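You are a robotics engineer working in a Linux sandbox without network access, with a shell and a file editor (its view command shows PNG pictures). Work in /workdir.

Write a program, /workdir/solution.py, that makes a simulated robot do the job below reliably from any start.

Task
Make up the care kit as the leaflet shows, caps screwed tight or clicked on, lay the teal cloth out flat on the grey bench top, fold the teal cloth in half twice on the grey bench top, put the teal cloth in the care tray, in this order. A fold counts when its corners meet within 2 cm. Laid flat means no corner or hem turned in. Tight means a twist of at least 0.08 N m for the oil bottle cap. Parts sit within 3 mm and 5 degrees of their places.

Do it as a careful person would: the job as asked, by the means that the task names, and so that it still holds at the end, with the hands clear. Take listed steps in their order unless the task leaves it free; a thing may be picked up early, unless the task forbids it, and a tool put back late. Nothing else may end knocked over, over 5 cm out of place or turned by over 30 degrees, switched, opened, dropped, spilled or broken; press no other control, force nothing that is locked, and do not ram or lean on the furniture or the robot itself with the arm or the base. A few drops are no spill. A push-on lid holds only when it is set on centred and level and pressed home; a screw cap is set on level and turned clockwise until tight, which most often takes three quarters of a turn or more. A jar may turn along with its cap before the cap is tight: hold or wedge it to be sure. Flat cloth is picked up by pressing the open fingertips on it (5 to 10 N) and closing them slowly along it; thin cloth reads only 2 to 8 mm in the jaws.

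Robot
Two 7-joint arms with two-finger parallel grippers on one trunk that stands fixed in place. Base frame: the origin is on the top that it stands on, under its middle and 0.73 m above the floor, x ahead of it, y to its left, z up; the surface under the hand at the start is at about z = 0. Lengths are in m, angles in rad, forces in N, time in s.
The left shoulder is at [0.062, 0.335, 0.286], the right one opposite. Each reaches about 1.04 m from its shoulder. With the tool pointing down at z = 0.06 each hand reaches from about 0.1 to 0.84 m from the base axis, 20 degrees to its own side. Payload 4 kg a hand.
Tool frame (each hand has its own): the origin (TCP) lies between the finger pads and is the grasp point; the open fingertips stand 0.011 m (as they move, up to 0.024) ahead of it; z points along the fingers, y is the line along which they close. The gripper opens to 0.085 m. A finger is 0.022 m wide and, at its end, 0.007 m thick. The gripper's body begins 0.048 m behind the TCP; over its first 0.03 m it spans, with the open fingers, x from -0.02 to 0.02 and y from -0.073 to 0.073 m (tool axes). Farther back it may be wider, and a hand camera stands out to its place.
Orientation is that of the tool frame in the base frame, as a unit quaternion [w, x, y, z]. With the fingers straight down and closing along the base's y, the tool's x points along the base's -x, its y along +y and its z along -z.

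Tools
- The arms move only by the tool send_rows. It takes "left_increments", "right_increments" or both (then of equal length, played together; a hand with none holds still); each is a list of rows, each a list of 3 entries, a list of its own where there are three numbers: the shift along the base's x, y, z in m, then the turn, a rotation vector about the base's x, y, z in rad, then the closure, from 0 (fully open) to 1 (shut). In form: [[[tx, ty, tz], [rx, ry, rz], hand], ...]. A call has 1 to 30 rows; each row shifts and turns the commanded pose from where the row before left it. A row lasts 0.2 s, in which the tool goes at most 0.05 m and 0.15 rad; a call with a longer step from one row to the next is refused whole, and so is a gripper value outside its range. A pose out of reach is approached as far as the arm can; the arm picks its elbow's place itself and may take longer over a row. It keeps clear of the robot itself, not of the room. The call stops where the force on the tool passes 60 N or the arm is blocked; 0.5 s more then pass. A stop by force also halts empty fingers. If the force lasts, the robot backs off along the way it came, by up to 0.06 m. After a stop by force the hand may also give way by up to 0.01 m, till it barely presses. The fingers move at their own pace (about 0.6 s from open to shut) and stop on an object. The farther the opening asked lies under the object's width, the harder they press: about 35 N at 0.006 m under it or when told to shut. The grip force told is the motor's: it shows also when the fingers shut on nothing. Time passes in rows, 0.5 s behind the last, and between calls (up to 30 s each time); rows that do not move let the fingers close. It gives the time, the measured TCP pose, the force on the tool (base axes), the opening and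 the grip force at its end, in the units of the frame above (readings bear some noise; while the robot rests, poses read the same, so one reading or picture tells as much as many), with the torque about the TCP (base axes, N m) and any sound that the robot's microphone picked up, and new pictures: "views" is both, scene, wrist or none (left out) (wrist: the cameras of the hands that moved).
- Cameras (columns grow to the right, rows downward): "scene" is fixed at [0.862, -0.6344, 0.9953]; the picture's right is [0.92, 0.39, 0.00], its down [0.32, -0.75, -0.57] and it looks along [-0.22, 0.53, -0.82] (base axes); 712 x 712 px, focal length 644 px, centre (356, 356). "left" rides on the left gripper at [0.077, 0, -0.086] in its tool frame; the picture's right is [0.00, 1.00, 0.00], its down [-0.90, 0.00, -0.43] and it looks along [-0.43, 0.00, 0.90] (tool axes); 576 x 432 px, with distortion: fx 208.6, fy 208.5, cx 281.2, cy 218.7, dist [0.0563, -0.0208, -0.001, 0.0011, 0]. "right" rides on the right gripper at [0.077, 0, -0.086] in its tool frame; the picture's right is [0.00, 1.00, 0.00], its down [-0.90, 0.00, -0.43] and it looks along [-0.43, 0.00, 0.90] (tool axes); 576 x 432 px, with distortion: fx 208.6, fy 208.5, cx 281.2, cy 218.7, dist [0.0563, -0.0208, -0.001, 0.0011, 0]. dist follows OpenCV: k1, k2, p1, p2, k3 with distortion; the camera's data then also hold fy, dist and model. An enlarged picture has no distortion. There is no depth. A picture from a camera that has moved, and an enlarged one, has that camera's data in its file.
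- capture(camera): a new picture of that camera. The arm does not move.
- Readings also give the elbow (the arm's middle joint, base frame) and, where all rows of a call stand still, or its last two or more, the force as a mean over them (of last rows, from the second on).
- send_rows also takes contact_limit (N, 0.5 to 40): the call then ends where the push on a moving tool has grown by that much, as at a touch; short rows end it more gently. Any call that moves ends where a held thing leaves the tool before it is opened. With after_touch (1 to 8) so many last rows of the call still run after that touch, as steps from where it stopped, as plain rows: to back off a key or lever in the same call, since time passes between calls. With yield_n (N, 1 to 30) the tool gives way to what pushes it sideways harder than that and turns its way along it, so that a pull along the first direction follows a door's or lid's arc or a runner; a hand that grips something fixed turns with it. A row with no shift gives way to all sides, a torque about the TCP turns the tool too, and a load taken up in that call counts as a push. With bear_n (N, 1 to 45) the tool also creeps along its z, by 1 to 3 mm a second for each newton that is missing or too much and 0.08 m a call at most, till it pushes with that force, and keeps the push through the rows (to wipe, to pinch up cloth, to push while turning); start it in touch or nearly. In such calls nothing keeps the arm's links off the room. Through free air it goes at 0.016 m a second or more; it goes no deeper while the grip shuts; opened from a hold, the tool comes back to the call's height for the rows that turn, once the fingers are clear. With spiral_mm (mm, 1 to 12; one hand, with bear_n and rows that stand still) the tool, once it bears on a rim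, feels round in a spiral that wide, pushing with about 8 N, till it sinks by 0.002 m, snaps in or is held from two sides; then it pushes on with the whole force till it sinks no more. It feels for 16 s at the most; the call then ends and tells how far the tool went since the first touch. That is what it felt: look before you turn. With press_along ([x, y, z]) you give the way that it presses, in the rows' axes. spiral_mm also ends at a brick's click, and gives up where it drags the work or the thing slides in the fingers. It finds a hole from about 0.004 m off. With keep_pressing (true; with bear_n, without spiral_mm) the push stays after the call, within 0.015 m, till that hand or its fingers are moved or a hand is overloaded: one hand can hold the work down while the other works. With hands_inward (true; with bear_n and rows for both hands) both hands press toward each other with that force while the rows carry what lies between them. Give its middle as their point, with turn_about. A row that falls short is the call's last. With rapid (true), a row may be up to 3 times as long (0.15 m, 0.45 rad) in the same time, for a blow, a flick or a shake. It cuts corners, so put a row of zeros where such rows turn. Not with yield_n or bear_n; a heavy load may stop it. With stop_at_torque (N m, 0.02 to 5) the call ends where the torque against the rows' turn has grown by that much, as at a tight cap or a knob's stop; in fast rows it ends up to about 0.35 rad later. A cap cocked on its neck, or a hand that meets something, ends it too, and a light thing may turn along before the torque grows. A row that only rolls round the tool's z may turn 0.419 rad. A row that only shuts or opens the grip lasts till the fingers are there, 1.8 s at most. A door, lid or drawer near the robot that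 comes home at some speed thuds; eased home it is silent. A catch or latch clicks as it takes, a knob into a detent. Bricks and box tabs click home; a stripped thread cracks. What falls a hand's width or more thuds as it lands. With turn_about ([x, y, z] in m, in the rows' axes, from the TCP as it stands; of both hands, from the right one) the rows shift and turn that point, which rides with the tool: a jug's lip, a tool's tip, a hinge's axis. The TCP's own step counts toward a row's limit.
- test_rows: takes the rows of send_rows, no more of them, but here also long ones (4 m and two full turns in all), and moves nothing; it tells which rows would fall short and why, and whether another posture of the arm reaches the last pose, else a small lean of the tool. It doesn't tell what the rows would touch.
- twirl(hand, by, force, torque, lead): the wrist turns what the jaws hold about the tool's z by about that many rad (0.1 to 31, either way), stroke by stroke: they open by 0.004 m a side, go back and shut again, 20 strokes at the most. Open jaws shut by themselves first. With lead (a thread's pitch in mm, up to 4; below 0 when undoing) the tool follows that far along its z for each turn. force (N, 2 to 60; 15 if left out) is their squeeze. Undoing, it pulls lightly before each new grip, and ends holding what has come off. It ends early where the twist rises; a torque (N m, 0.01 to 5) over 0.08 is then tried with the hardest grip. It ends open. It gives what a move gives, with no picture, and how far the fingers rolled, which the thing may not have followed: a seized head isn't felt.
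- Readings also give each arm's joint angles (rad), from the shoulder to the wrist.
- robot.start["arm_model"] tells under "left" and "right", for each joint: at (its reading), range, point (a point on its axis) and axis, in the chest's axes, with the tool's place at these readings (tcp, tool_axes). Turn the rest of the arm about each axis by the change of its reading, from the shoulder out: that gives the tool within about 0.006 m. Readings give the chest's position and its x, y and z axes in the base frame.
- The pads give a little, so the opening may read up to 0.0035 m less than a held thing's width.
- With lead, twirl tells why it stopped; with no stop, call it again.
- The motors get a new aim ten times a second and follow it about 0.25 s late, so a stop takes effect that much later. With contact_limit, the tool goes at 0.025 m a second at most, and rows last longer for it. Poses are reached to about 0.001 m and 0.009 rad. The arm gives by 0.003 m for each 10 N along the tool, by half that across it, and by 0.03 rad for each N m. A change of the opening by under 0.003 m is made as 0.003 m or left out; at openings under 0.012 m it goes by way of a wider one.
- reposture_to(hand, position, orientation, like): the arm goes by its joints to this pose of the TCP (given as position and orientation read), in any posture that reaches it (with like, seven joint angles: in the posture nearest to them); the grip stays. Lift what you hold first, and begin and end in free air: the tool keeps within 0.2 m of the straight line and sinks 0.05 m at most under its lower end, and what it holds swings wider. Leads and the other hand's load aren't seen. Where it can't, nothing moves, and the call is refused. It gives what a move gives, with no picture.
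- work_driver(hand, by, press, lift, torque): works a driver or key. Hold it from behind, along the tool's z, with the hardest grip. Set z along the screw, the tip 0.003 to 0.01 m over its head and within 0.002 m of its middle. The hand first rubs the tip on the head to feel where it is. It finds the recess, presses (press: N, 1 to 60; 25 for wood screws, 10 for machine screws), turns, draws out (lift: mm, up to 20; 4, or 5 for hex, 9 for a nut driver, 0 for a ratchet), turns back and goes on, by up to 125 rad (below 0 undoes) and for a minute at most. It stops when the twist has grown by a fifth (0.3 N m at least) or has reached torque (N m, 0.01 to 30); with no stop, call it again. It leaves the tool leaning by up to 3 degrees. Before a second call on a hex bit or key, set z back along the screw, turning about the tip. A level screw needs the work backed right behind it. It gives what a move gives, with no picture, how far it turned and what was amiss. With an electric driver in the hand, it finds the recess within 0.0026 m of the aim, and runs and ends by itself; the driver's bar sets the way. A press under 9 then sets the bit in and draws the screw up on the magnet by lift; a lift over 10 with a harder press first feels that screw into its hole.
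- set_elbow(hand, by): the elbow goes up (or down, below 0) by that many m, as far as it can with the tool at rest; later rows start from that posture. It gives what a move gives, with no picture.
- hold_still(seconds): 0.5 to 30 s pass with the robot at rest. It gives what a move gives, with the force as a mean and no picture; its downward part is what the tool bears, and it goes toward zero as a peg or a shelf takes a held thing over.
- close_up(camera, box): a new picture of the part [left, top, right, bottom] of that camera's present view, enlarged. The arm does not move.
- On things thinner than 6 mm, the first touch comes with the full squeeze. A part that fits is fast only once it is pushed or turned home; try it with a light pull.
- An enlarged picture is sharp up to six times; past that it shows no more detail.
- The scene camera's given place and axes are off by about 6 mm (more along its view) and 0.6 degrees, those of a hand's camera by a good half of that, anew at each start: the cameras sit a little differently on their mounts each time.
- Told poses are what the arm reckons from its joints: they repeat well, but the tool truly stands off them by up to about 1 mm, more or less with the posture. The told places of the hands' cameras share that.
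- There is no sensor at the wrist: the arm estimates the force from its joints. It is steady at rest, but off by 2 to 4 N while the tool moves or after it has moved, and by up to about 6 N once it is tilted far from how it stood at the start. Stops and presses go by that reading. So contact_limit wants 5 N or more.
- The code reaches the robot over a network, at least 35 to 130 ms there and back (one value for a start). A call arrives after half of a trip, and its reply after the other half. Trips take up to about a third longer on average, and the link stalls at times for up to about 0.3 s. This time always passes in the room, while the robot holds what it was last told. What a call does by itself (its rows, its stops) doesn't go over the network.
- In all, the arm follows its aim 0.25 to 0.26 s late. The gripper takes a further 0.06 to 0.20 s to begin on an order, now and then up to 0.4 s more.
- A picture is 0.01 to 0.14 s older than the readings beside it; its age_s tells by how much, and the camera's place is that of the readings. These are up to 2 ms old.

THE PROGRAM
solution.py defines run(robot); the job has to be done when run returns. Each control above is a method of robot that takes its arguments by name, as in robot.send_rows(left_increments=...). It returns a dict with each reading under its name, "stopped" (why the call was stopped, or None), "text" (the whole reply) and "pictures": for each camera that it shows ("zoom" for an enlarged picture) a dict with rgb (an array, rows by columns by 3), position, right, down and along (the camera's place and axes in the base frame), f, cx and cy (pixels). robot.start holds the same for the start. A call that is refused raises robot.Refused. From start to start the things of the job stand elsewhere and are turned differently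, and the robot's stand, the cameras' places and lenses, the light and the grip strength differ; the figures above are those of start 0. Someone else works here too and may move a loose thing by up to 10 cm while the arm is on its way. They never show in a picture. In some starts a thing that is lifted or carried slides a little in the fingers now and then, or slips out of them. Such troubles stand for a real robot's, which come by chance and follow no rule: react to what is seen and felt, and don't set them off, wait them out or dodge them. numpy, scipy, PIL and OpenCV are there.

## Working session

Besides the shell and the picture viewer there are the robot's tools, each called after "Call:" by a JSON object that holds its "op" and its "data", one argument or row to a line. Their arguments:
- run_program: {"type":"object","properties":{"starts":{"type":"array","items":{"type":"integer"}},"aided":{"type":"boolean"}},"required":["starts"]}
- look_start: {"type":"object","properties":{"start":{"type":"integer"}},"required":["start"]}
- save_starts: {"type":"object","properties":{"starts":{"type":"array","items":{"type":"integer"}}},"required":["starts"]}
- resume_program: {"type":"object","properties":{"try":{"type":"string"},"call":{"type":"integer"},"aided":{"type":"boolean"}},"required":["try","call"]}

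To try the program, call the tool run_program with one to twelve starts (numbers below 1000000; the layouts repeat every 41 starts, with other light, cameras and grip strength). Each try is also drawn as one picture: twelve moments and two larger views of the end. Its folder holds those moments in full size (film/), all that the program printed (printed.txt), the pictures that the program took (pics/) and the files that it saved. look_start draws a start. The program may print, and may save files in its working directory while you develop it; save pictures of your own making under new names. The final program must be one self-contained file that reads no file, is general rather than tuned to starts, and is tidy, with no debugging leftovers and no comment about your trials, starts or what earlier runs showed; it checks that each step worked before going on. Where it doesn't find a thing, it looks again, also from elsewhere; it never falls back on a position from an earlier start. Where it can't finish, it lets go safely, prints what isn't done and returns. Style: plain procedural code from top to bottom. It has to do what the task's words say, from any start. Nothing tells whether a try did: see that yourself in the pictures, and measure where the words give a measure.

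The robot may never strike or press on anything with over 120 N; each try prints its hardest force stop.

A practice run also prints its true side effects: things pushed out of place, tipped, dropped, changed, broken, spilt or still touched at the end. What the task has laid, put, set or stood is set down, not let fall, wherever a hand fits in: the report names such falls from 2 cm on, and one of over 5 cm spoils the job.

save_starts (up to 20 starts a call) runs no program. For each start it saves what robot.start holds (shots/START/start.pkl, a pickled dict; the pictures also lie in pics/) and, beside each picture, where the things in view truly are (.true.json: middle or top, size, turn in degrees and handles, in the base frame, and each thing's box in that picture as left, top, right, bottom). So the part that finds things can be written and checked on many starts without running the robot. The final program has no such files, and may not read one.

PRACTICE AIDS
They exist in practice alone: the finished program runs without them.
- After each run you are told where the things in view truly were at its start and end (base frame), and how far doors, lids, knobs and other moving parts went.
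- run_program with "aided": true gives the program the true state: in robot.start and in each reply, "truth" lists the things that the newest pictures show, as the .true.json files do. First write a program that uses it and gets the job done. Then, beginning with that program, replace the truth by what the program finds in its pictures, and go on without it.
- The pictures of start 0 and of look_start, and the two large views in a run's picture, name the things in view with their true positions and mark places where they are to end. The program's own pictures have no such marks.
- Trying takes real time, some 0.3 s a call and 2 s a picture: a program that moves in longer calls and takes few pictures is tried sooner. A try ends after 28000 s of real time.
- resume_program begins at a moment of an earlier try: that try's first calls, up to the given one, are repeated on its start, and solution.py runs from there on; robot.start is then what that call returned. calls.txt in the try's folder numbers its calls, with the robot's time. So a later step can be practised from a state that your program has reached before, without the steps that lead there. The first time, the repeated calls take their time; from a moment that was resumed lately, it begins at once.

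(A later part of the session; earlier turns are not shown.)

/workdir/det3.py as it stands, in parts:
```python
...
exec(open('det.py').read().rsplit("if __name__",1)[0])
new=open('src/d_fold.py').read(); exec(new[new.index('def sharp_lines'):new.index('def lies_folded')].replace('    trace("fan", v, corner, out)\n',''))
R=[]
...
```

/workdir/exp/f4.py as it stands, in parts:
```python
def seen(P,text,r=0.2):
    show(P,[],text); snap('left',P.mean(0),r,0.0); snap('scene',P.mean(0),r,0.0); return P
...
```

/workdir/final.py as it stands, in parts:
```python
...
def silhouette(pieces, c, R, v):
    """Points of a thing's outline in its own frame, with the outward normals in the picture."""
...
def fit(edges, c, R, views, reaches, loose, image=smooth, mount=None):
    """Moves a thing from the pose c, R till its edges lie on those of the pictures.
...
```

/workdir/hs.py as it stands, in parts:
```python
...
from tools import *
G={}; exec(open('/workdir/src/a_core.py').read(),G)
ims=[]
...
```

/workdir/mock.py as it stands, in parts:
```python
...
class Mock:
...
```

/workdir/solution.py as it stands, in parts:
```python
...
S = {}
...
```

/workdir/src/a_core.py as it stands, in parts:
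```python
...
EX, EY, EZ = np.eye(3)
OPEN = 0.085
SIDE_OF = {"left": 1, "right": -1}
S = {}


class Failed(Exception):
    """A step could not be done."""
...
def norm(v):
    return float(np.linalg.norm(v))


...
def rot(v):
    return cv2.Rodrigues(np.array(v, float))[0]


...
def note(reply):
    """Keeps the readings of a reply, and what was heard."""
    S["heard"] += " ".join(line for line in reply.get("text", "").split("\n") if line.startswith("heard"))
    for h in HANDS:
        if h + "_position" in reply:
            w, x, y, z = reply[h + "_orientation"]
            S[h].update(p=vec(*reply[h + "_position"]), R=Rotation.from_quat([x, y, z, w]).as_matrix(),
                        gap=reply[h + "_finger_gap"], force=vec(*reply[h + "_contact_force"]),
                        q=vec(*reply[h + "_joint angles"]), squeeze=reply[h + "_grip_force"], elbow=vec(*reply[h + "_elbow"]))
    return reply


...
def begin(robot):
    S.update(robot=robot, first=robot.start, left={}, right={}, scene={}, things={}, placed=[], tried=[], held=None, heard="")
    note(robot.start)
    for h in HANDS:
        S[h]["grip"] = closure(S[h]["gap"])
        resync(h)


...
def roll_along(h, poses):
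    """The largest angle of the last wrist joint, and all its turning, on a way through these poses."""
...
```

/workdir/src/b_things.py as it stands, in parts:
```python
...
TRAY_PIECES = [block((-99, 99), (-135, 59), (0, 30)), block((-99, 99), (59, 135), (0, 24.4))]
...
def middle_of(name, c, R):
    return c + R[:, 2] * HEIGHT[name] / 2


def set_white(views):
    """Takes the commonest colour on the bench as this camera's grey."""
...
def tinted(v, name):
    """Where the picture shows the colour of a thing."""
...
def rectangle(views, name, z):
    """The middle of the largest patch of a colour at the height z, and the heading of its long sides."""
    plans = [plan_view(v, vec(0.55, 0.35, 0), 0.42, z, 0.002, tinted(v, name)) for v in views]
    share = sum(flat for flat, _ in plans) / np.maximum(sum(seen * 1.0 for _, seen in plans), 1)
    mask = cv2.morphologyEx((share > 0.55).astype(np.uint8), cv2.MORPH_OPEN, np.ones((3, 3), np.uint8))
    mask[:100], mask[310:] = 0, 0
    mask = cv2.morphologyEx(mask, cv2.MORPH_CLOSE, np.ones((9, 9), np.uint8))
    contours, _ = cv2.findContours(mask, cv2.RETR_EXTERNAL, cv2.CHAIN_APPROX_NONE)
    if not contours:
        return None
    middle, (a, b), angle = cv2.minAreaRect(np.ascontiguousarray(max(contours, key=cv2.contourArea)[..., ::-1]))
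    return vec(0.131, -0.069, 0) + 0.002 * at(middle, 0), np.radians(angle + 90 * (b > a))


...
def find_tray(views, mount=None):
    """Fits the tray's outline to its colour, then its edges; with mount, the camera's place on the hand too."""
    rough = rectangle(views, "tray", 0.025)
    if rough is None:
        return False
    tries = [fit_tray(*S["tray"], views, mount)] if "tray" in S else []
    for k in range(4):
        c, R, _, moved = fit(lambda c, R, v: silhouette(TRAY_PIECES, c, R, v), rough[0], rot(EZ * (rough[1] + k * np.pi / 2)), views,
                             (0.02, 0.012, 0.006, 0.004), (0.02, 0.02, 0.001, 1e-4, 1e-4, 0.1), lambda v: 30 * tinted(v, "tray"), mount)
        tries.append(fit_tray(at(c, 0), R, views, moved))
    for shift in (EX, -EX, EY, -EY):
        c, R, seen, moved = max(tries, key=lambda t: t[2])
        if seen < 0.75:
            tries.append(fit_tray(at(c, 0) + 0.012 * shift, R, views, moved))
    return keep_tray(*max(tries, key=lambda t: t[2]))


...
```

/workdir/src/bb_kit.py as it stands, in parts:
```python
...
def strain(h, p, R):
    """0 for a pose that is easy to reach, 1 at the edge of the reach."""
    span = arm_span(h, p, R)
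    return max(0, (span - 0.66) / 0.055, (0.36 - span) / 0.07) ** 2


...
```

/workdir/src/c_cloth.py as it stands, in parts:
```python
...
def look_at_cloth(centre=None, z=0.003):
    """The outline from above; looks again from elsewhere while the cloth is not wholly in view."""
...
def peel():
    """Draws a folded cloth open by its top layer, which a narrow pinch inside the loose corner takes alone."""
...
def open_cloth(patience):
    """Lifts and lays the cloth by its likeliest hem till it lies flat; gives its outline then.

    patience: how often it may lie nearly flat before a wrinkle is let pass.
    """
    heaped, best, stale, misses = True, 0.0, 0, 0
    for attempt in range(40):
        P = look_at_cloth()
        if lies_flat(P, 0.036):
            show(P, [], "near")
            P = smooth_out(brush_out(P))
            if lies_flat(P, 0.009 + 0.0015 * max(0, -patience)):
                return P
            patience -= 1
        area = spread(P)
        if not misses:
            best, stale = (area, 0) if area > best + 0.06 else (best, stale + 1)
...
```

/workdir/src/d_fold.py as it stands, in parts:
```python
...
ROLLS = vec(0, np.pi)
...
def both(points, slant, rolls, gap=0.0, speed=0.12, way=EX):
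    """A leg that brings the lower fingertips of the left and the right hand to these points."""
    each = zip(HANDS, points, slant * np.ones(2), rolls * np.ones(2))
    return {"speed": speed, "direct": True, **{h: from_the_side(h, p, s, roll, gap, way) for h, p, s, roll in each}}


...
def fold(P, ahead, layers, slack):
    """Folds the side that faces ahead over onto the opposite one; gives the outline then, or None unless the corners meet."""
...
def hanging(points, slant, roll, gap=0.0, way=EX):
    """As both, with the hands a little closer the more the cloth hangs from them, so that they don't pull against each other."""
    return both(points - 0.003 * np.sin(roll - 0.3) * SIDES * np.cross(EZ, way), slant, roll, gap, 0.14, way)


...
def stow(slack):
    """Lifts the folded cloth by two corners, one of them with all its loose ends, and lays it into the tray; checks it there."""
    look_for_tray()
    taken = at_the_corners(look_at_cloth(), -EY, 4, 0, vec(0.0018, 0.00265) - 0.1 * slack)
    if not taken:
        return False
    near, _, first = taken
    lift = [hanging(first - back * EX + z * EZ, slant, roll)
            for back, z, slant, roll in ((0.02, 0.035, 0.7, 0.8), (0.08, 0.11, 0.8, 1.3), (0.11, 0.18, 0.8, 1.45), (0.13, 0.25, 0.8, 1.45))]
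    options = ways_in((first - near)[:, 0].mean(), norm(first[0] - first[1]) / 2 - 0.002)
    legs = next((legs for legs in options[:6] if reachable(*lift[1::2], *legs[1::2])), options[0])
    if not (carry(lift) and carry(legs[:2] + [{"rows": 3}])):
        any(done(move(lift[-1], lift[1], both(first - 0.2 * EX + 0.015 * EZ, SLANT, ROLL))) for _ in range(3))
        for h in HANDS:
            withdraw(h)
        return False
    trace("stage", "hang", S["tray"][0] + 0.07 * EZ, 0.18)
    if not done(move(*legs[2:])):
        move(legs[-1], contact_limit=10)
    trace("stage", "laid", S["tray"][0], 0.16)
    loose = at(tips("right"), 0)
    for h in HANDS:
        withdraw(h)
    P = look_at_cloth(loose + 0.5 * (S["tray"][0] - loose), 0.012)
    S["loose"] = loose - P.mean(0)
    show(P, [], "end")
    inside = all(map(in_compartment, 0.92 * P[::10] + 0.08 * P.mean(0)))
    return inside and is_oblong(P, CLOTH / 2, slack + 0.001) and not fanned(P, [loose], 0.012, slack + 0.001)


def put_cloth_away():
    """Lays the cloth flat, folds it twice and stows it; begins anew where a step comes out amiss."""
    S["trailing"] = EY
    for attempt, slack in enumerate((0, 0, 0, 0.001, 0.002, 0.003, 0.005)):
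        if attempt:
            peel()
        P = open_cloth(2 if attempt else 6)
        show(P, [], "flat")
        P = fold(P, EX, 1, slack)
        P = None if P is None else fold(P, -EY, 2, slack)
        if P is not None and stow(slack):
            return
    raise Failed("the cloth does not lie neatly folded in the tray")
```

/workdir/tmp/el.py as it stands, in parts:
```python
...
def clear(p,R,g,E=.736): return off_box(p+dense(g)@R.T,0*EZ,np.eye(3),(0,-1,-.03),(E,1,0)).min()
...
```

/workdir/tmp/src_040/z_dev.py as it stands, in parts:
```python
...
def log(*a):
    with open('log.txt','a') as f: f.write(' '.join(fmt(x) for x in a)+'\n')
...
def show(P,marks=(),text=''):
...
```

```bash
cd /workdir && sed -i 's/mask\[:100\], mask\[310:\] = 0, 0/mask[:115], mask[310:] = 0, 0/' src/b_things.py && ./build.sh && cat > traychk2.py <<'E'
import sys,re,pickle,glob,os,numpy as np
from PIL import Image
os.chdir('/workdir/tmp/mock')
exec(open('/workdir/solution.py').read())
def load(d,k):
    v=pickle.load(open(d+'/v%03d.pkl'%k,'rb')); v['rgb']=np.array(Image.open(d+'/v%03d.png'%k).convert('RGB')); return v
out=[]
trace=lambda *a:out.append(a) if a[0]=='TRAY' else None
for d in sorted(glob.glob('/workdir/runs/%s_start*'%sys.argv[1])):
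    S.clear(); S.update(left={},things={},placed=[],held=None); vs=[load(d,k) for k in range(1,5)]; set_white(vs)
    t=vs[-1]['truth']['care tray']; r=rectangle(vs,'tray',.025); find_tray(vs,np.zeros(6)); b=rectangle(vs,'board',.008)
    print(d[-12:],t['centre'],t['yaw'],'rough',np.round(1000*(r[0]-t['centre']))[:2],'fit',np.round(1000*(out[-1][1]-t['centre']),1)[:2],round(np.degrees(out[-1][2])),round(out[-1][3],2),flush=True)
E
(python3 traychk2.py 040; python3 traychk.py) & python3 traychk2.py 041; wait
```

```text
2288 solution.py
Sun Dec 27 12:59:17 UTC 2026
040_start123 [0.551, 0.288, 0.015] 82.0 rough [1. 4.] fit [0.6 0.7] 83 1.0
041_start148 [0.554, 0.339, 0.015] 91.0 rough [ 1. -1.] fit [-0.5 -0.9] 91 0.99
040_start124 [0.509, 0.302, 0.015] 3.0 rough [ 0. -1.] fit [-0.4 -0.2] 3 0.99
041_start151 [0.551, 0.318, 0.015] 88.0 rough [ 0. -2.] fit [-0.6 -0.4] 88 0.99
041_start165 [0.51, 0.302, 0.015] 3.0 rough [ 1. -0.] fit [ 0.4 -0.5] 3 0.97
040_start127 [0.547, 0.29, 0.015] 79.0 rough [-0. -1.] fit [-2.4 -0.5] 79 0.99
040_start131 [0.539, 0.219, 0.015] 31.0 rough [ 2. -6.] fit [-0.4 -0.6] 31 0.94
041_start166 [0.532, 0.308, 0.015] 91.0 rough [-1. -1.] fit [0.4 0.2] 91 0.99
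041_start167 [0.564, 0.303, 0.015] 98.0 rough [-1.  0.] fit [-3.1 -1.1] 98 0.95
040_start137 [0.543, 0.292, 0.015] 92.0 rough [ 3. -1.] fit [1.5 0.2] 92 1.0
041_start168 [0.547, 0.289, 0.015] 79.0 rough [1. 1.] fit [-0.4  1.5] 79 0.99
040_start139 [0.536, 0.301, 0.015] 95.0 rough [-1.  2.] fit [-0.6  1.9] 95 1.0
041_start169 [0.534, 0.25, 0.015] 101.0 rough [0. 3.] fit [-0.1  1.2] 101 0.99
040_start141 [0.557, 0.298, 0.015] 85.0 rough [ 2. -1.] fit [ 0.8 -0.4] 85 0.98
041_start170 [0.565, 0.266, 0.015] 81.0 rough [ 1. -2.] fit [ 0.1 -0.4] 81 0.99
040_start144 [0.519, 0.3, 0.015] 91.0 rough [ 1. -2.] fit [-0.5 -1.7] 91 0.99
041_start171 [0.522, 0.293, 0.015] 90.0 rough [ 1. -3.] fit [-0.4 -2.1] 89 1.0
040_start145 [0.557, 0.306, 0.015] 93.0 rough [1. 3.] fit [1.4 0.3] 93 0.99
041_start172 [0.539, 0.219, 0.015] 31.0 rough [-2. -2.] fit [-0.4  0.3] 31 0.94
040_start148 [0.554, 0.339, 0.015] 91.0 rough [ 1. -1.] fit [ 0.2 -0.9] 91 0.99
041_start174 [0.54, 0.288, 0.015] 63.0 rough [ 1. -4.] fit [-1.6 -0.6] 63 0.99
040_start151 [0.551, 0.318, 0.015] 88.0 rough [ 0. -2.] fit [-0.7 -0.5] 88 0.99
041_start175 [0.52, 0.302, 0.015] 89.0 rough [1. 1.] fit [0.9 1.2] 89 0.99
040_start152 [0.549, 0.266, 0.015] 8.0 rough [-1. -7.] fit [-0.5  0.3] 8 0.97
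(34, 35, 36, 37) 0 (array([0.50977917, 0.27192865, 0.        ]), np.float64(3.1324185962666884)) TRAY [ 0.52213913  0.2908395  -0.00076313] 1.5624404054601089 0.9497047662734985 None
(34, 35, 36, 37) 1 (array([0.50977917, 0.27192865, 0.        ]), np.float64(3.1324185962666884)) TRAY [ 0.52213913  0.2908395  -0.00076313] 1.5624404054601089 0.9497047662734985 None
(38, 39, 40, 41) 0 (array([0.51002917, 0.27491968, 0.        ]), np.float64(3.131592883170709)) TRAY [ 0.52200704  0.29101676 -0.00055605] 1.5620556197292634 0.917944610118866 None
(38, 39, 40, 41) 1 (array([0.51002917, 0.27491968, 0.        ]), np.float64(3.131592883170709)) TRAY [ 0.52200704  0.29101676 -0.00055605] 1.5620556197292634 0.917944610118866 None
(42, 43, 44, 45) 0 (array([0.51 , 0.271, 0.   ]), np.float64(3.141592653589793)) TRAY [ 0.52248971  0.29072689 -0.00085008] 1.562957055694302 0.9478850960731506 None
(42, 43, 44, 45) 1 (array([0.51 , 0.271, 0.   ]), np.float64(3.141592653589793)) TRAY [ 0.52248939  0.29072703 -0.00084976] 1.562961549872287 0.9478850960731506 None
(50, 51, 52, 53) 0 (array([0.51 , 0.272, 0.   ]), np.float64(3.141592653589793)) TRAY [ 5.22169169e-01  2.91090928e-01 -4.08099643e-04] 1.5624842235503498 0.8168972730636597 None
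(50, 51, 52, 53) 1 (array([0.51 , 0.272, 0.   ]), np.float64(3.141592653589793)) TRAY [ 5.22169169e-01  2.91090928e-01 -4.08099643e-04] 1.5624842235503498 0.8168972730636597 None
```

```bash
cd /workdir && python3 - <<'E'
import re,glob,numpy as np
for d in sorted(glob.glob('runs/040_start*'))+sorted(glob.glob('runs/039_start*')):
    L=open(d+'/log.txt').read().split('\n'); t=w=0; ev=[]
    for l in L:
        m=re.match(r'  mv t=([\d.]+) w=(\d+)',l)
        if m: t,w=float(m[1]),int(m[2])
        if l.startswith('TRUTH'):
            k=l.split()[2]
            if not ev or k in('flat','fold1','fold2','end'): ev.append((k,int(t),w))
        if l.startswith('PEEL'): ev.append(('PEEL',int(t),w))
    if ev: print(d[5:],' '.join('%s:%d'%e[:2] for e in ev),'| end',int(t),w,'rate %.2f'%((w-ev[0][2])/max(1,t-ev[0][1])))
E
```

```text
040_start123 ends:310 flat:556 fold1:615 fold2:710 end:791 | end 805 2373 rate 3.51
040_start124 one:352 flat:570 fold1:630 fold2:703 end:781 | end 796 2450 rate 3.75
040_start127 ends:387 flat:692 fold1:751 PEEL:764 | end 834 2758 rate 4.35
040_start131 one:354 flat:510 fold1:554 fold2:629 PEEL:632 flat:779 fold1:836 fold2:910 end:989 | end 1004 2942 rate 3.43
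040_start137 one:322 flat:768 fold1:813 PEEL:819 | end 886 2834 rate 3.80
040_start139 ends:379 flat:507 fold1:553 PEEL:567 flat:824 fold1:868 fold2:943 PEEL:944 | end 951 2824 rate 3.61
040_start141 ends:526 flat:654 fold1:697 fold2:773 end:861 PEEL:863 | end 951 2758 rate 3.97
040_start144 ends:353 flat:694 fold1:741 fold2:818 PEEL:823 | end 889 2824 rate 3.88
040_start145 ends:344 flat:694 fold1:754 fold2:874 PEEL:875 | end 883 2997 rate 4.22
040_start152 one:364 flat:523 fold1:572 fold2:646 PEEL:651 flat:804 fold1:851 fold2:972 end:1057 PEEL:1062 | end 1069 3340 rate 3.67
039_start101 ends:25 flat:205 fold1:247 fold2:323 end:431 PEEL:436 flat:682 fold1:742 fold2:818 PEEL:986 | end 986 3165 rate 3.24
039_start106 ends:25 flat:417 fold1:474 fold2:545 end:637 PEEL:642 | end 696 2430 rate 3.54
039_start108 one:25 flat:237 fold1:291 fold2:380 PEEL:386 | end 566 2319 rate 4.21
039_start109 ends:25 flat:316 fold1:362 PEEL:374 flat:523 fold1:568 fold2:638 end:746 | end 748 2295 rate 3.10
039_start82 ends:26 flat:421 fold1:475 fold2:549 PEEL:553 flat:719 fold1:764 fold2:839 end:929 | end 932 3205 rate 3.49
039_start84 ends:25 flat:240 fold1:287 fold2:360 PEEL:365 flat:608 fold1:654 fold2:725 end:817 | end 819 2918 rate 3.62
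039_start85 ends:25 flat:188 fold1:231 fold2:305 PEEL:462 | end 674 2436 rate 3.68
039_start87 one:35 flat:247 fold1:292 fold2:367 PEEL:372 flat:532 fold1:575 fold2:650 end:743 | end 746 2514 rate 3.45
039_start88 ends:25 flat:257 fold1:316 PEEL:328 flat:494 fold1:542 fold2:615 end:728 | end 731 2510 rate 3.50
039_start91 ends:27 flat:210 fold1:254 fold2:330 end:423 PEEL:428 flat:619 fold1:676 fold2:749 end:841 | end 844 2986 rate 3.60
039_start93 ends:26 flat:366 fold1:409 PEEL:421 flat:624 fold1:668 fold2:743 PEEL:874 | end 874 2977 rate 3.46
039_start95 one:24 flat:255 fold1:312 fold2:397 PEEL:539 flat:750 fold1:797 fold2:870 end:966 PEEL:970 | end 970 3156 rate 3.28
```

```bash
cd /workdir && python3 - <<'E'
p='src/a_core.py'; s=open(p).read()
s=s.replace('SIDE_OF = {"left": 1, "right": -1}\n','SIDE_OF = {"left": 1, "right": -1}\nTIME_ALLOWED = 2500\n')
s=s.replace('''    S["heard"] += " ".join(''','''    S["clock"] = reply.get("clock", S["clock"])
    S["heard"] += " ".join(''')
s=s.replace('held=None, heard="")','held=None, heard="", clock=0)')
open(p,'w').write(s)
p='src/c_cloth.py'; s=open(p).read()
s=s.replace('''    for attempt in range(40):
        P = look_at_cloth()
''','''    while S["clock"] < 1.1 * TIME_ALLOWED:
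        attempt += 1
        P = look_at_cloth()
''')
s=s.replace('    heaped, best, stale, misses = True, 0.0, 0, 0\n    while','    attempt, heaped, best, stale, misses = 0, True, 0.0, 0, 0\n    while')
open(p,'w').write(s)
p='src/d_fold.py'; s=open(p).read()
old=s[s.index('def put_cloth_away():'):]
new='''def put_cloth_away():
    """Lays the cloth flat, folds it twice and stows it; begins anew where a step comes out amiss.

    The checks keep some room inside the 2 cm that a fold may be off; slack gives that up as the time runs out.
    """
    S["trailing"], again = EY, False
    while S["clock"] < TIME_ALLOWED:
        if again:
            peel()
        P = open_cloth(2 if again else 6)
        show(P, [], "flat")
        slack, again = float(np.interp(S["clock"] / TIME_ALLOWED, (0.5, 1), (0, 0.005))), True
        P = fold(P, EX, 1, slack)
        P = None if P is None else fold(P, -EY, 2, slack)
        if P is not None and stow(slack):
            return
    raise Failed("the cloth does not lie neatly folded in the tray")
'''
s=s.replace(old,new); open(p,'w').write(s)
E
./build.sh && python3 mockf.py 1.57 0.54 0.28 2>&1 | tail -4; timeout 100 python3 mockc.py 1.57 7 2>&1 | tail -5; cat strip.py; python3 strip.py; cat mock.py | head -60
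```

```text
2295 solution.py
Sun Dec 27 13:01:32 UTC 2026
left limit 0.06 middle [ 0.548 -0.03   0.   ] 0.06895256042480469
3.624694585800171
neat True
neat True
SMOOTH 0.0077 2 1 True
SMOOTH 0.0128 3 2 True
SMOOTH 0.0126 2 1 True
SMOOTH 0.01 3 2 True
SLIDE -2.8648 [0.5858, -0.0261, 0.0] [0.6295, -0.03, 0.0] ((True 0.244 0.0) (True 0.244 0.0) (True 0.244 0.0)) [-177.1352, 182.8648]
import glob,re,ast,sys
text=''.join(open(f).read() for f in sorted(glob.glob('/workdir/src/*.py')) if 'z_dev' not in f)
lines=[l for l in text.split('\n') if not re.match(r'\s*(trace\(|show\(|S\["dbgP?"\] =)',l)]
text='\n'.join(lines)
text=text.replace('''    reply = note(S["robot"].close_up(camera=camera, box=box))
    v = view_of(camera, reply["pictures"]["zoom"])
    return v
''','''    return view_of(camera, note(S["robot"].close_up(camera=camera, box=box))["pictures"]["zoom"])
''')
tree=ast.parse(text)
names=[n.id for n in ast.walk(tree) if isinstance(n,ast.Name) and isinstance(n.ctx,ast.Load)]
import builtins
top=set()
for n in tree.body:
    if isinstance(n,(ast.FunctionDef,ast.ClassDef)):
        if n.name in top: print('twice',n.name)
        top.add(n.name)
    elif isinstance(n,ast.Assign): top|={t.id for t in ast.walk(n) if isinstance(t,ast.Name) and isinstance(t.ctx,ast.Store)}
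    elif isinstance(n,(ast.Import,ast.ImportFrom)): top|={a.asname or a.name for a in n.names}
print('unused top',[t for t in top if t not in names and t!='run'])
for f in tree.body:
    if isinstance(f,ast.FunctionDef):
        st={n.id for n in ast.walk(f) if isinstance(n,ast.Name) and isinstance(n.ctx,ast.Store)}|{n.arg for n in ast.walk(f) if isinstance(n,ast.arg)}|{n.name for n in ast.walk(f) if isinstance(n,(ast.FunctionDef,ast.ExceptHandler)) and n is not f and n.name}
        ld={n.id for n in ast.walk(f) if isinstance(n,ast.Name) and isinstance(n.ctx,ast.Load)}
        if st-ld-{'_'}: print('unused in',f.name,st-ld-{'_'})
        if ld-st-top-set(dir(builtins)): print('UNDEFINED in',f.name,ld-st-top-set(dir(builtins)))
        if st&top: print('shadows in',f.name,st&top)
print('long',[(i+1,len(l)) for i,l in enumerate(text.split('\n')) if len(l)>135])
open(sys.argv[1] if len(sys.argv)>1 else '/workdir/final.py','w').write(text); print(len(lines),'lines')
unused top []
shadows in silhouette {'pieces'}
shadows in tray_lines {'name'}
shadows in unhidden {'name'}
shadows in edges_of {'pieces', 'name'}
shadows in middle_of {'name'}
shadows in tinted {'name'}
shadows in rectangle {'name'}
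shadows in keep_tray {'name'}
shadows in seat_of {'name'}
shadows in likely_places {'name'}
shadows in colour_fit {'name'}
shadows in fit_part {'name'}
shadows in settled {'name'}
shadows in colours_on {'name'}
shadows in right_way_round {'name'}
shadows in search_for {'name'}
shadows in find_part {'name'}
shadows in room {'name'}
shadows in off_seat {'name'}
shadows in is_home {'name'}
shadows in survey {'name'}
shadows in follow {'name'}
shadows in grasp_on {'name'}
shadows in ways_to_set {'name'}
shadows in ways_to_take {'name'}
shadows in plan_grasp {'name'}
shadows in draw_out {'name'}
shadows in holding {'name'}
shadows in let_go {'name'}
shadows in take {'name'}
shadows in check_grip {'name'}
shadows in best_way {'name'}
shadows in set_aside {'name'}
shadows in set_in {'name'}
shadows in press_home {'name'}
shadows in put_in_place {'name'}
shadows in make_kit {'name'}
shadows in run {'name'}
long [(572, 136), (655, 136), (689, 138), (1019, 136), (1073, 137), (1831, 141), (1957, 138), (2043, 136), (2048, 136), (2078, 140)]
2137 lines
import sys,os,pickle,glob,numpy as np,runpy
from scipy.spatial.transform import Rotation as Ro
from tools import *
class Mock:
    class Refused(Exception): pass
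    def __init__(s,n,pics):
        s.start=start(n); s.r={k:v for k,v in s.start.items() if k not in('pictures','arm_model')}; s.pics=pics; s.k=0; s.r['text']='chest axes\n'
    def send_rows(s,left_increments=None,right_increments=None,**o):
        for h,rows in (('left',left_increments),('right',right_increments)):
            if not rows: continue
            assert len(rows)<=30
            p=np.array(s.r[h+'_position']); w,x,y,z=s.r[h+'_orientation']; R=Ro.from_quat([x,y,z,w])
            for t,r,g in rows:
                assert np.linalg.norm(t)<=0.0501*(3 if o.get('rapid') else 1) and np.linalg.norm(r)<=0.1501*3,(t,r)
                p=p+t; R=Ro.from_rotvec(r)*R
            x,y,z,w=R.as_quat(); s.r[h+'_position']=p.tolist(); s.r[h+'_orientation']=[w,x,y,z]; s.r[h+'_finger_gap']=max(0.0029,0.085*(1-g)); s.r[h+'_grip_force']=10.0 if g>0.96 else 0.0
        s.r['clock']+=1; s.r['stopped']=None
        return dict(s.r)
    def capture(s,camera): return dict(s.r)
    def test_rows(s,**o): return {'text':'every row is in reach','stopped':None}
    def close_up(s,camera,box):
        f=s.pics[s.k%len(s.pics)]; s.k+=camera!='scene'; v=pickle.load(open(f,'rb'))
        pic=dict(rgb=rd(f[:-3]+'png'),position=v['told_p'],right=v['told_R'][:,0],down=v['told_R'][:,1],along=v['told_R'][:,2],f=v['f'],cx=v['cx'],cy=v['cy'])
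        return dict(s.r,pictures={'zoom':pic})
if __name__=='__main__':
    pics=[os.path.abspath(f) for f in sys.argv[1:]]
    os.makedirs('tmp/mock',exist_ok=True); os.system('rm -f tmp/mock/*'); os.chdir('tmp/mock')
    runpy.run_path('/workdir/solution.py')['run'](Mock(9,pics))
```

```bash
cd /workdir && sed -i 's/S\["clock"\] = reply.get("clock", S\["clock"\])/S["clock"] = reply.get("clock") or S["clock"]/' src/a_core.py && python3 strip.py >/dev/null; grep -nE "dbg|\"sid\"|trace|show\(|log\(\"|TRUTH" final.py | head; awk 'length>135{print NR": "$0}' final.py; head -20 final.py
```

```text
572:                              (0.02, 0.012, 0.006, 0.004), (0.02, 0.02, 0.001, 1e-4, 1e-4, 0.1), lambda v: 30 * tinted(v, "tray"), mount)
655:     others = {n: pose for n, pose in S["things"].items() if n != name and norm(middle_of(n, *pose) - v["p"]) < norm(points[0] - v["p"])}
689:     stances = [rot(EZ * yaw) for yaw in (0, 0.5, 1)] + [rot(EZ * a) @ rot(EY * tilt) for tilt in tilts for a in np.arange(12) * np.pi / 6]
1019:         return 500 * max(0, 0.004 - clear) + 3 * axes[2, 2] + 3 * strain("left", p, axes) + max(roll_along("left", [(p, axes)])[0], 2.6)
1073:     """Looks how the part sits in the fingers, and tells whether it was seen. Only a clear slide changes more than its sideways place."""
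1831:                  np.interp(t, (0, 0.25, 0.7, 1), (0.75, 1.05, 1.05, 0.65)), ROLLS + roll) for t, height, roll in zip(shares, heights, rolls)]
1957:     steep = np.hypot(*[ndimage.gaussian_filter(light, 2, order) - ndimage.gaussian_filter(light, 6, order) for order in ((1, 0), (0, 1))])
2043:     path = ((reach - 0.04, reach + 0.11, 1.45, 0.0), (reach + 0.006, reach + 0.035, 1.45, 0.0), (reach - 0.015, reach - 0.02, 1.2, 0.0),
2048:             legs = [hanging(ends - back * way + z * EZ, np.maximum(slants, 0.55 * roll), roll, gap, way) for back, z, roll, gap in path]
2078:             for back, z, slant, roll in ((0.02, 0.035, 0.7, 0.8), (0.08, 0.11, 0.8, 1.3), (0.11, 0.18, 0.8, 1.45), (0.13, 0.25, 0.8, 1.45))]
import itertools
from contextlib import suppress

import numpy as np
import cv2
from scipy import ndimage
from scipy.spatial.transform import Rotation

HANDS = ("left", "right")
EX, EY, EZ = np.eye(3)
OPEN = 0.085
SIDE_OF = {"left": 1, "right": -1}
TIME_ALLOWED = 2500
S = {}


class Failed(Exception):
    """A step could not be done."""
```

```bash
cd /workdir && python3 - <<'E'
def sub(p,old,new):
    s=open(p).read(); assert old in s,(p,old); open(p,'w').write(s.replace(old,new))
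sub('src/b_things.py','''        c, R, _, moved = fit(lambda c, R, v: silhouette(TRAY_PIECES, c, R, v), rough[0], rot(EZ * (rough[1] + k * np.pi / 2)), views,
                             (0.02, 0.012, 0.006, 0.004), (0.02, 0.02, 0.001, 1e-4, 1e-4, 0.1), lambda v: 30 * tinted(v, "tray"), mount)
''','''        c, R, _, moved = fit(lambda c, R, v: silhouette(TRAY_PIECES, c, R, v), rough[0], rot(EZ * (rough[1] + k * np.pi / 2)),
                             views, (0.02, 0.012, 0.006, 0.004), (0.02, 0.02, 0.001, 1e-4, 1e-4, 0.1),
                             lambda v: 30 * tinted(v, "tray"), mount)
''')
sub('src/b_things.py','''    others = {n: pose for n, pose in S["things"].items() if n != name and norm(middle_of(n, *pose) - v["p"]) < norm(points[0] - v["p"])}
''','''    far = norm(points[0] - v["p"])
    others = {n: pose for n, pose in S["things"].items() if n != name and norm(middle_of(n, *pose) - v["p"]) < far}
''')
sub('src/b_things.py','''    stances = [rot(EZ * yaw) for yaw in (0, 0.5, 1)] + [rot(EZ * a) @ rot(EY * tilt) for tilt in tilts for a in np.arange(12) * np.pi / 6]
''','''    stances = [rot(EZ * yaw) for yaw in (0, 0.5, 1)]
    stances += [rot(EZ * a) @ rot(EY * tilt) for tilt in tilts for a in np.arange(12) * np.pi / 6]
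''')
sub('src/bb_kit.py','''        return 500 * max(0, 0.004 - clear) + 3 * axes[2, 2] + 3 * strain("left", p, axes) + max(roll_along("left", [(p, axes)])[0], 2.6)
''','''        roll = roll_along("left", [(p, axes)])[0]
        return 500 * max(0, 0.004 - clear) + 3 * axes[2, 2] + 3 * strain("left", p, axes) + max(roll, 2.6)
''')
sub('src/bb_kit.py','''and tells whether it was seen. Only a clear slide changes more than its sideways place."""''','''and tells whether it was seen. Only a clear slide changes its height or lean."""''')
sub('src/d_fold.py','''(0.75, 1.05, 1.05, 0.65)), ROLLS + roll) for t, height, roll in zip(shares, heights, rolls)]''','''(0.75, 1.05, 1.05, 0.65)), ROLLS + roll)
            for t, height, roll in zip(shares, heights, rolls)]''')
sub('src/d_fold.py','''    steep = np.hypot(*[ndimage.gaussian_filter(light, 2, order) - ndimage.gaussian_filter(light, 6, order) for order in ((1, 0), (0, 1))])
''','''    steep = np.hypot(*[ndimage.gaussian_filter(light, 2, order) - ndimage.gaussian_filter(light, 6, order)
                       for order in ((1, 0), (0, 1))])
''')
sub('src/d_fold.py','''(reach + 0.006, reach + 0.035, 1.45, 0.0), (reach - 0.015, reach - 0.02, 1.2, 0.0),
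            (0.045, 0.04, 0.8, 0.0), (0.012, 0.012, 0.45, 0.0), (0, 0, 0.3, 0.0), (0, 0, 0.3, 0.03))
''','''(reach + 0.006, reach + 0.035, 1.45, 0.0),
            (reach - 0.015, reach - 0.02, 1.2, 0.0), (0.045, 0.04, 0.8, 0.0), (0.012, 0.012, 0.45, 0.0), (0, 0, 0.3, 0.0),
            (0, 0, 0.3, 0.03))
''')
sub('src/d_fold.py','''roll, gap, way) for back, z, roll, gap in path]''','''roll, gap, way)
                    for back, z, roll, gap in path]''')
sub('src/d_fold.py','''    lift = [hanging(first - back * EX + z * EZ, slant, roll)
            for back, z, slant, roll in ((0.02, 0.035, 0.7, 0.8), (0.08, 0.11, 0.8, 1.3), (0.11, 0.18, 0.8, 1.45), (0.13, 0.25, 0.8, 1.45))]
''','''    rise = (0.02, 0.035, 0.7, 0.8), (0.08, 0.11, 0.8, 1.3), (0.11, 0.18, 0.8, 1.45), (0.13, 0.25, 0.8, 1.45)
    lift = [hanging(first - back * EX + z * EZ, slant, roll) for back, z, slant, roll in rise]
''')
sub('src/a_core.py','import itertools\n','''"""Makes up the care kit with the left hand, then opens the cloth, folds it twice and lays it in the tray with both.

Every place comes from the hands' cameras. Lengths are in m, angles in rad, times in s. S holds what is known so far.
"""
import itertools
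''')
E
./build.sh; python3 mockf.py 1.57 0.54 0.28 2>&1 | tail -3; python3 strip.py | grep -v shadows
cat > mockfinal.py <<'E'
import sys,os,glob,runpy,pickle,traceback,time
from mock import *
Mock.set_elbow=lambda s,**o: dict(s.r)
Mock.reposture_to=lambda s,**o: dict(s.r)
pics=[f for f in sorted(glob.glob('/workdir/runs/041_start166/v*.pkl')) if pickle.load(open(f,'rb'))['camera']!='scene']
os.chdir('/workdir/tmp/mock')
G={}; exec(compile(open('/workdir/final.py').read(),'final.py','exec'),G)
G['begin'](Mock(2,pics)); S=G['S']; t=time.time()
G['ready_arms'](); G['calibrate_left'](); G['survey'](); print(S['tray'][0],list(S['things']),time.time()-t)
vec,down,np=G['vec'],G['down'],G['np']
print(G['travel'](vec(.56,.25,.09),down(-np.pi/2,.8),0.04),S['left']['p'],S['clock'])
print(G['travel'](vec(.5,.3,.12),down(-np.pi/2),0.04),S['left']['p'],S['clock'])
for n in G['NAMES']: t=time.time(); r=G['plan_grasp'](n); print(n,r and r[1:],time.time()-t)
E
python3 mockfinal.py
```

```text
2307 solution.py
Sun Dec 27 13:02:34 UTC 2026
3.6371028423309326
neat True
neat True
unused top []
long []
2149 lines
[0.53253658 0.30819182 0.0008439 ] ['tin lid', 'oil bottle cap', 'soap bottle cap', 'oil bottle', 'tin', 'soap bottle'] 4.433910131454468
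True [0.56 0.25 0.09] 18.0
True [0.5  0.3  0.12] 19.0
oil bottle (np.float64(0.06178287138590882), False) 0.32958078384399414
soap bottle (np.float64(0.05592292123658972), False) 2.127833366394043
tin (np.float64(0.07408395363953231), False) 1.5203649997711182
oil bottle cap (np.float64(0.04863855109694792), False) 1.7915794849395752
soap bottle cap (np.float64(0.04594433200420369), False) 1.7482564449310303
tin lid (np.float64(0.07428352542418003), False) 1.2138087749481201
```

```bash
cd /workdir && python3 strip.py solution.py | tail -1 && cp solution.py tmp/tally_042.py && rm -rf tmp/src_042 && cp -r src tmp/src_042; grep -c "" solution.py
```

```text
2149 lines
2146
```

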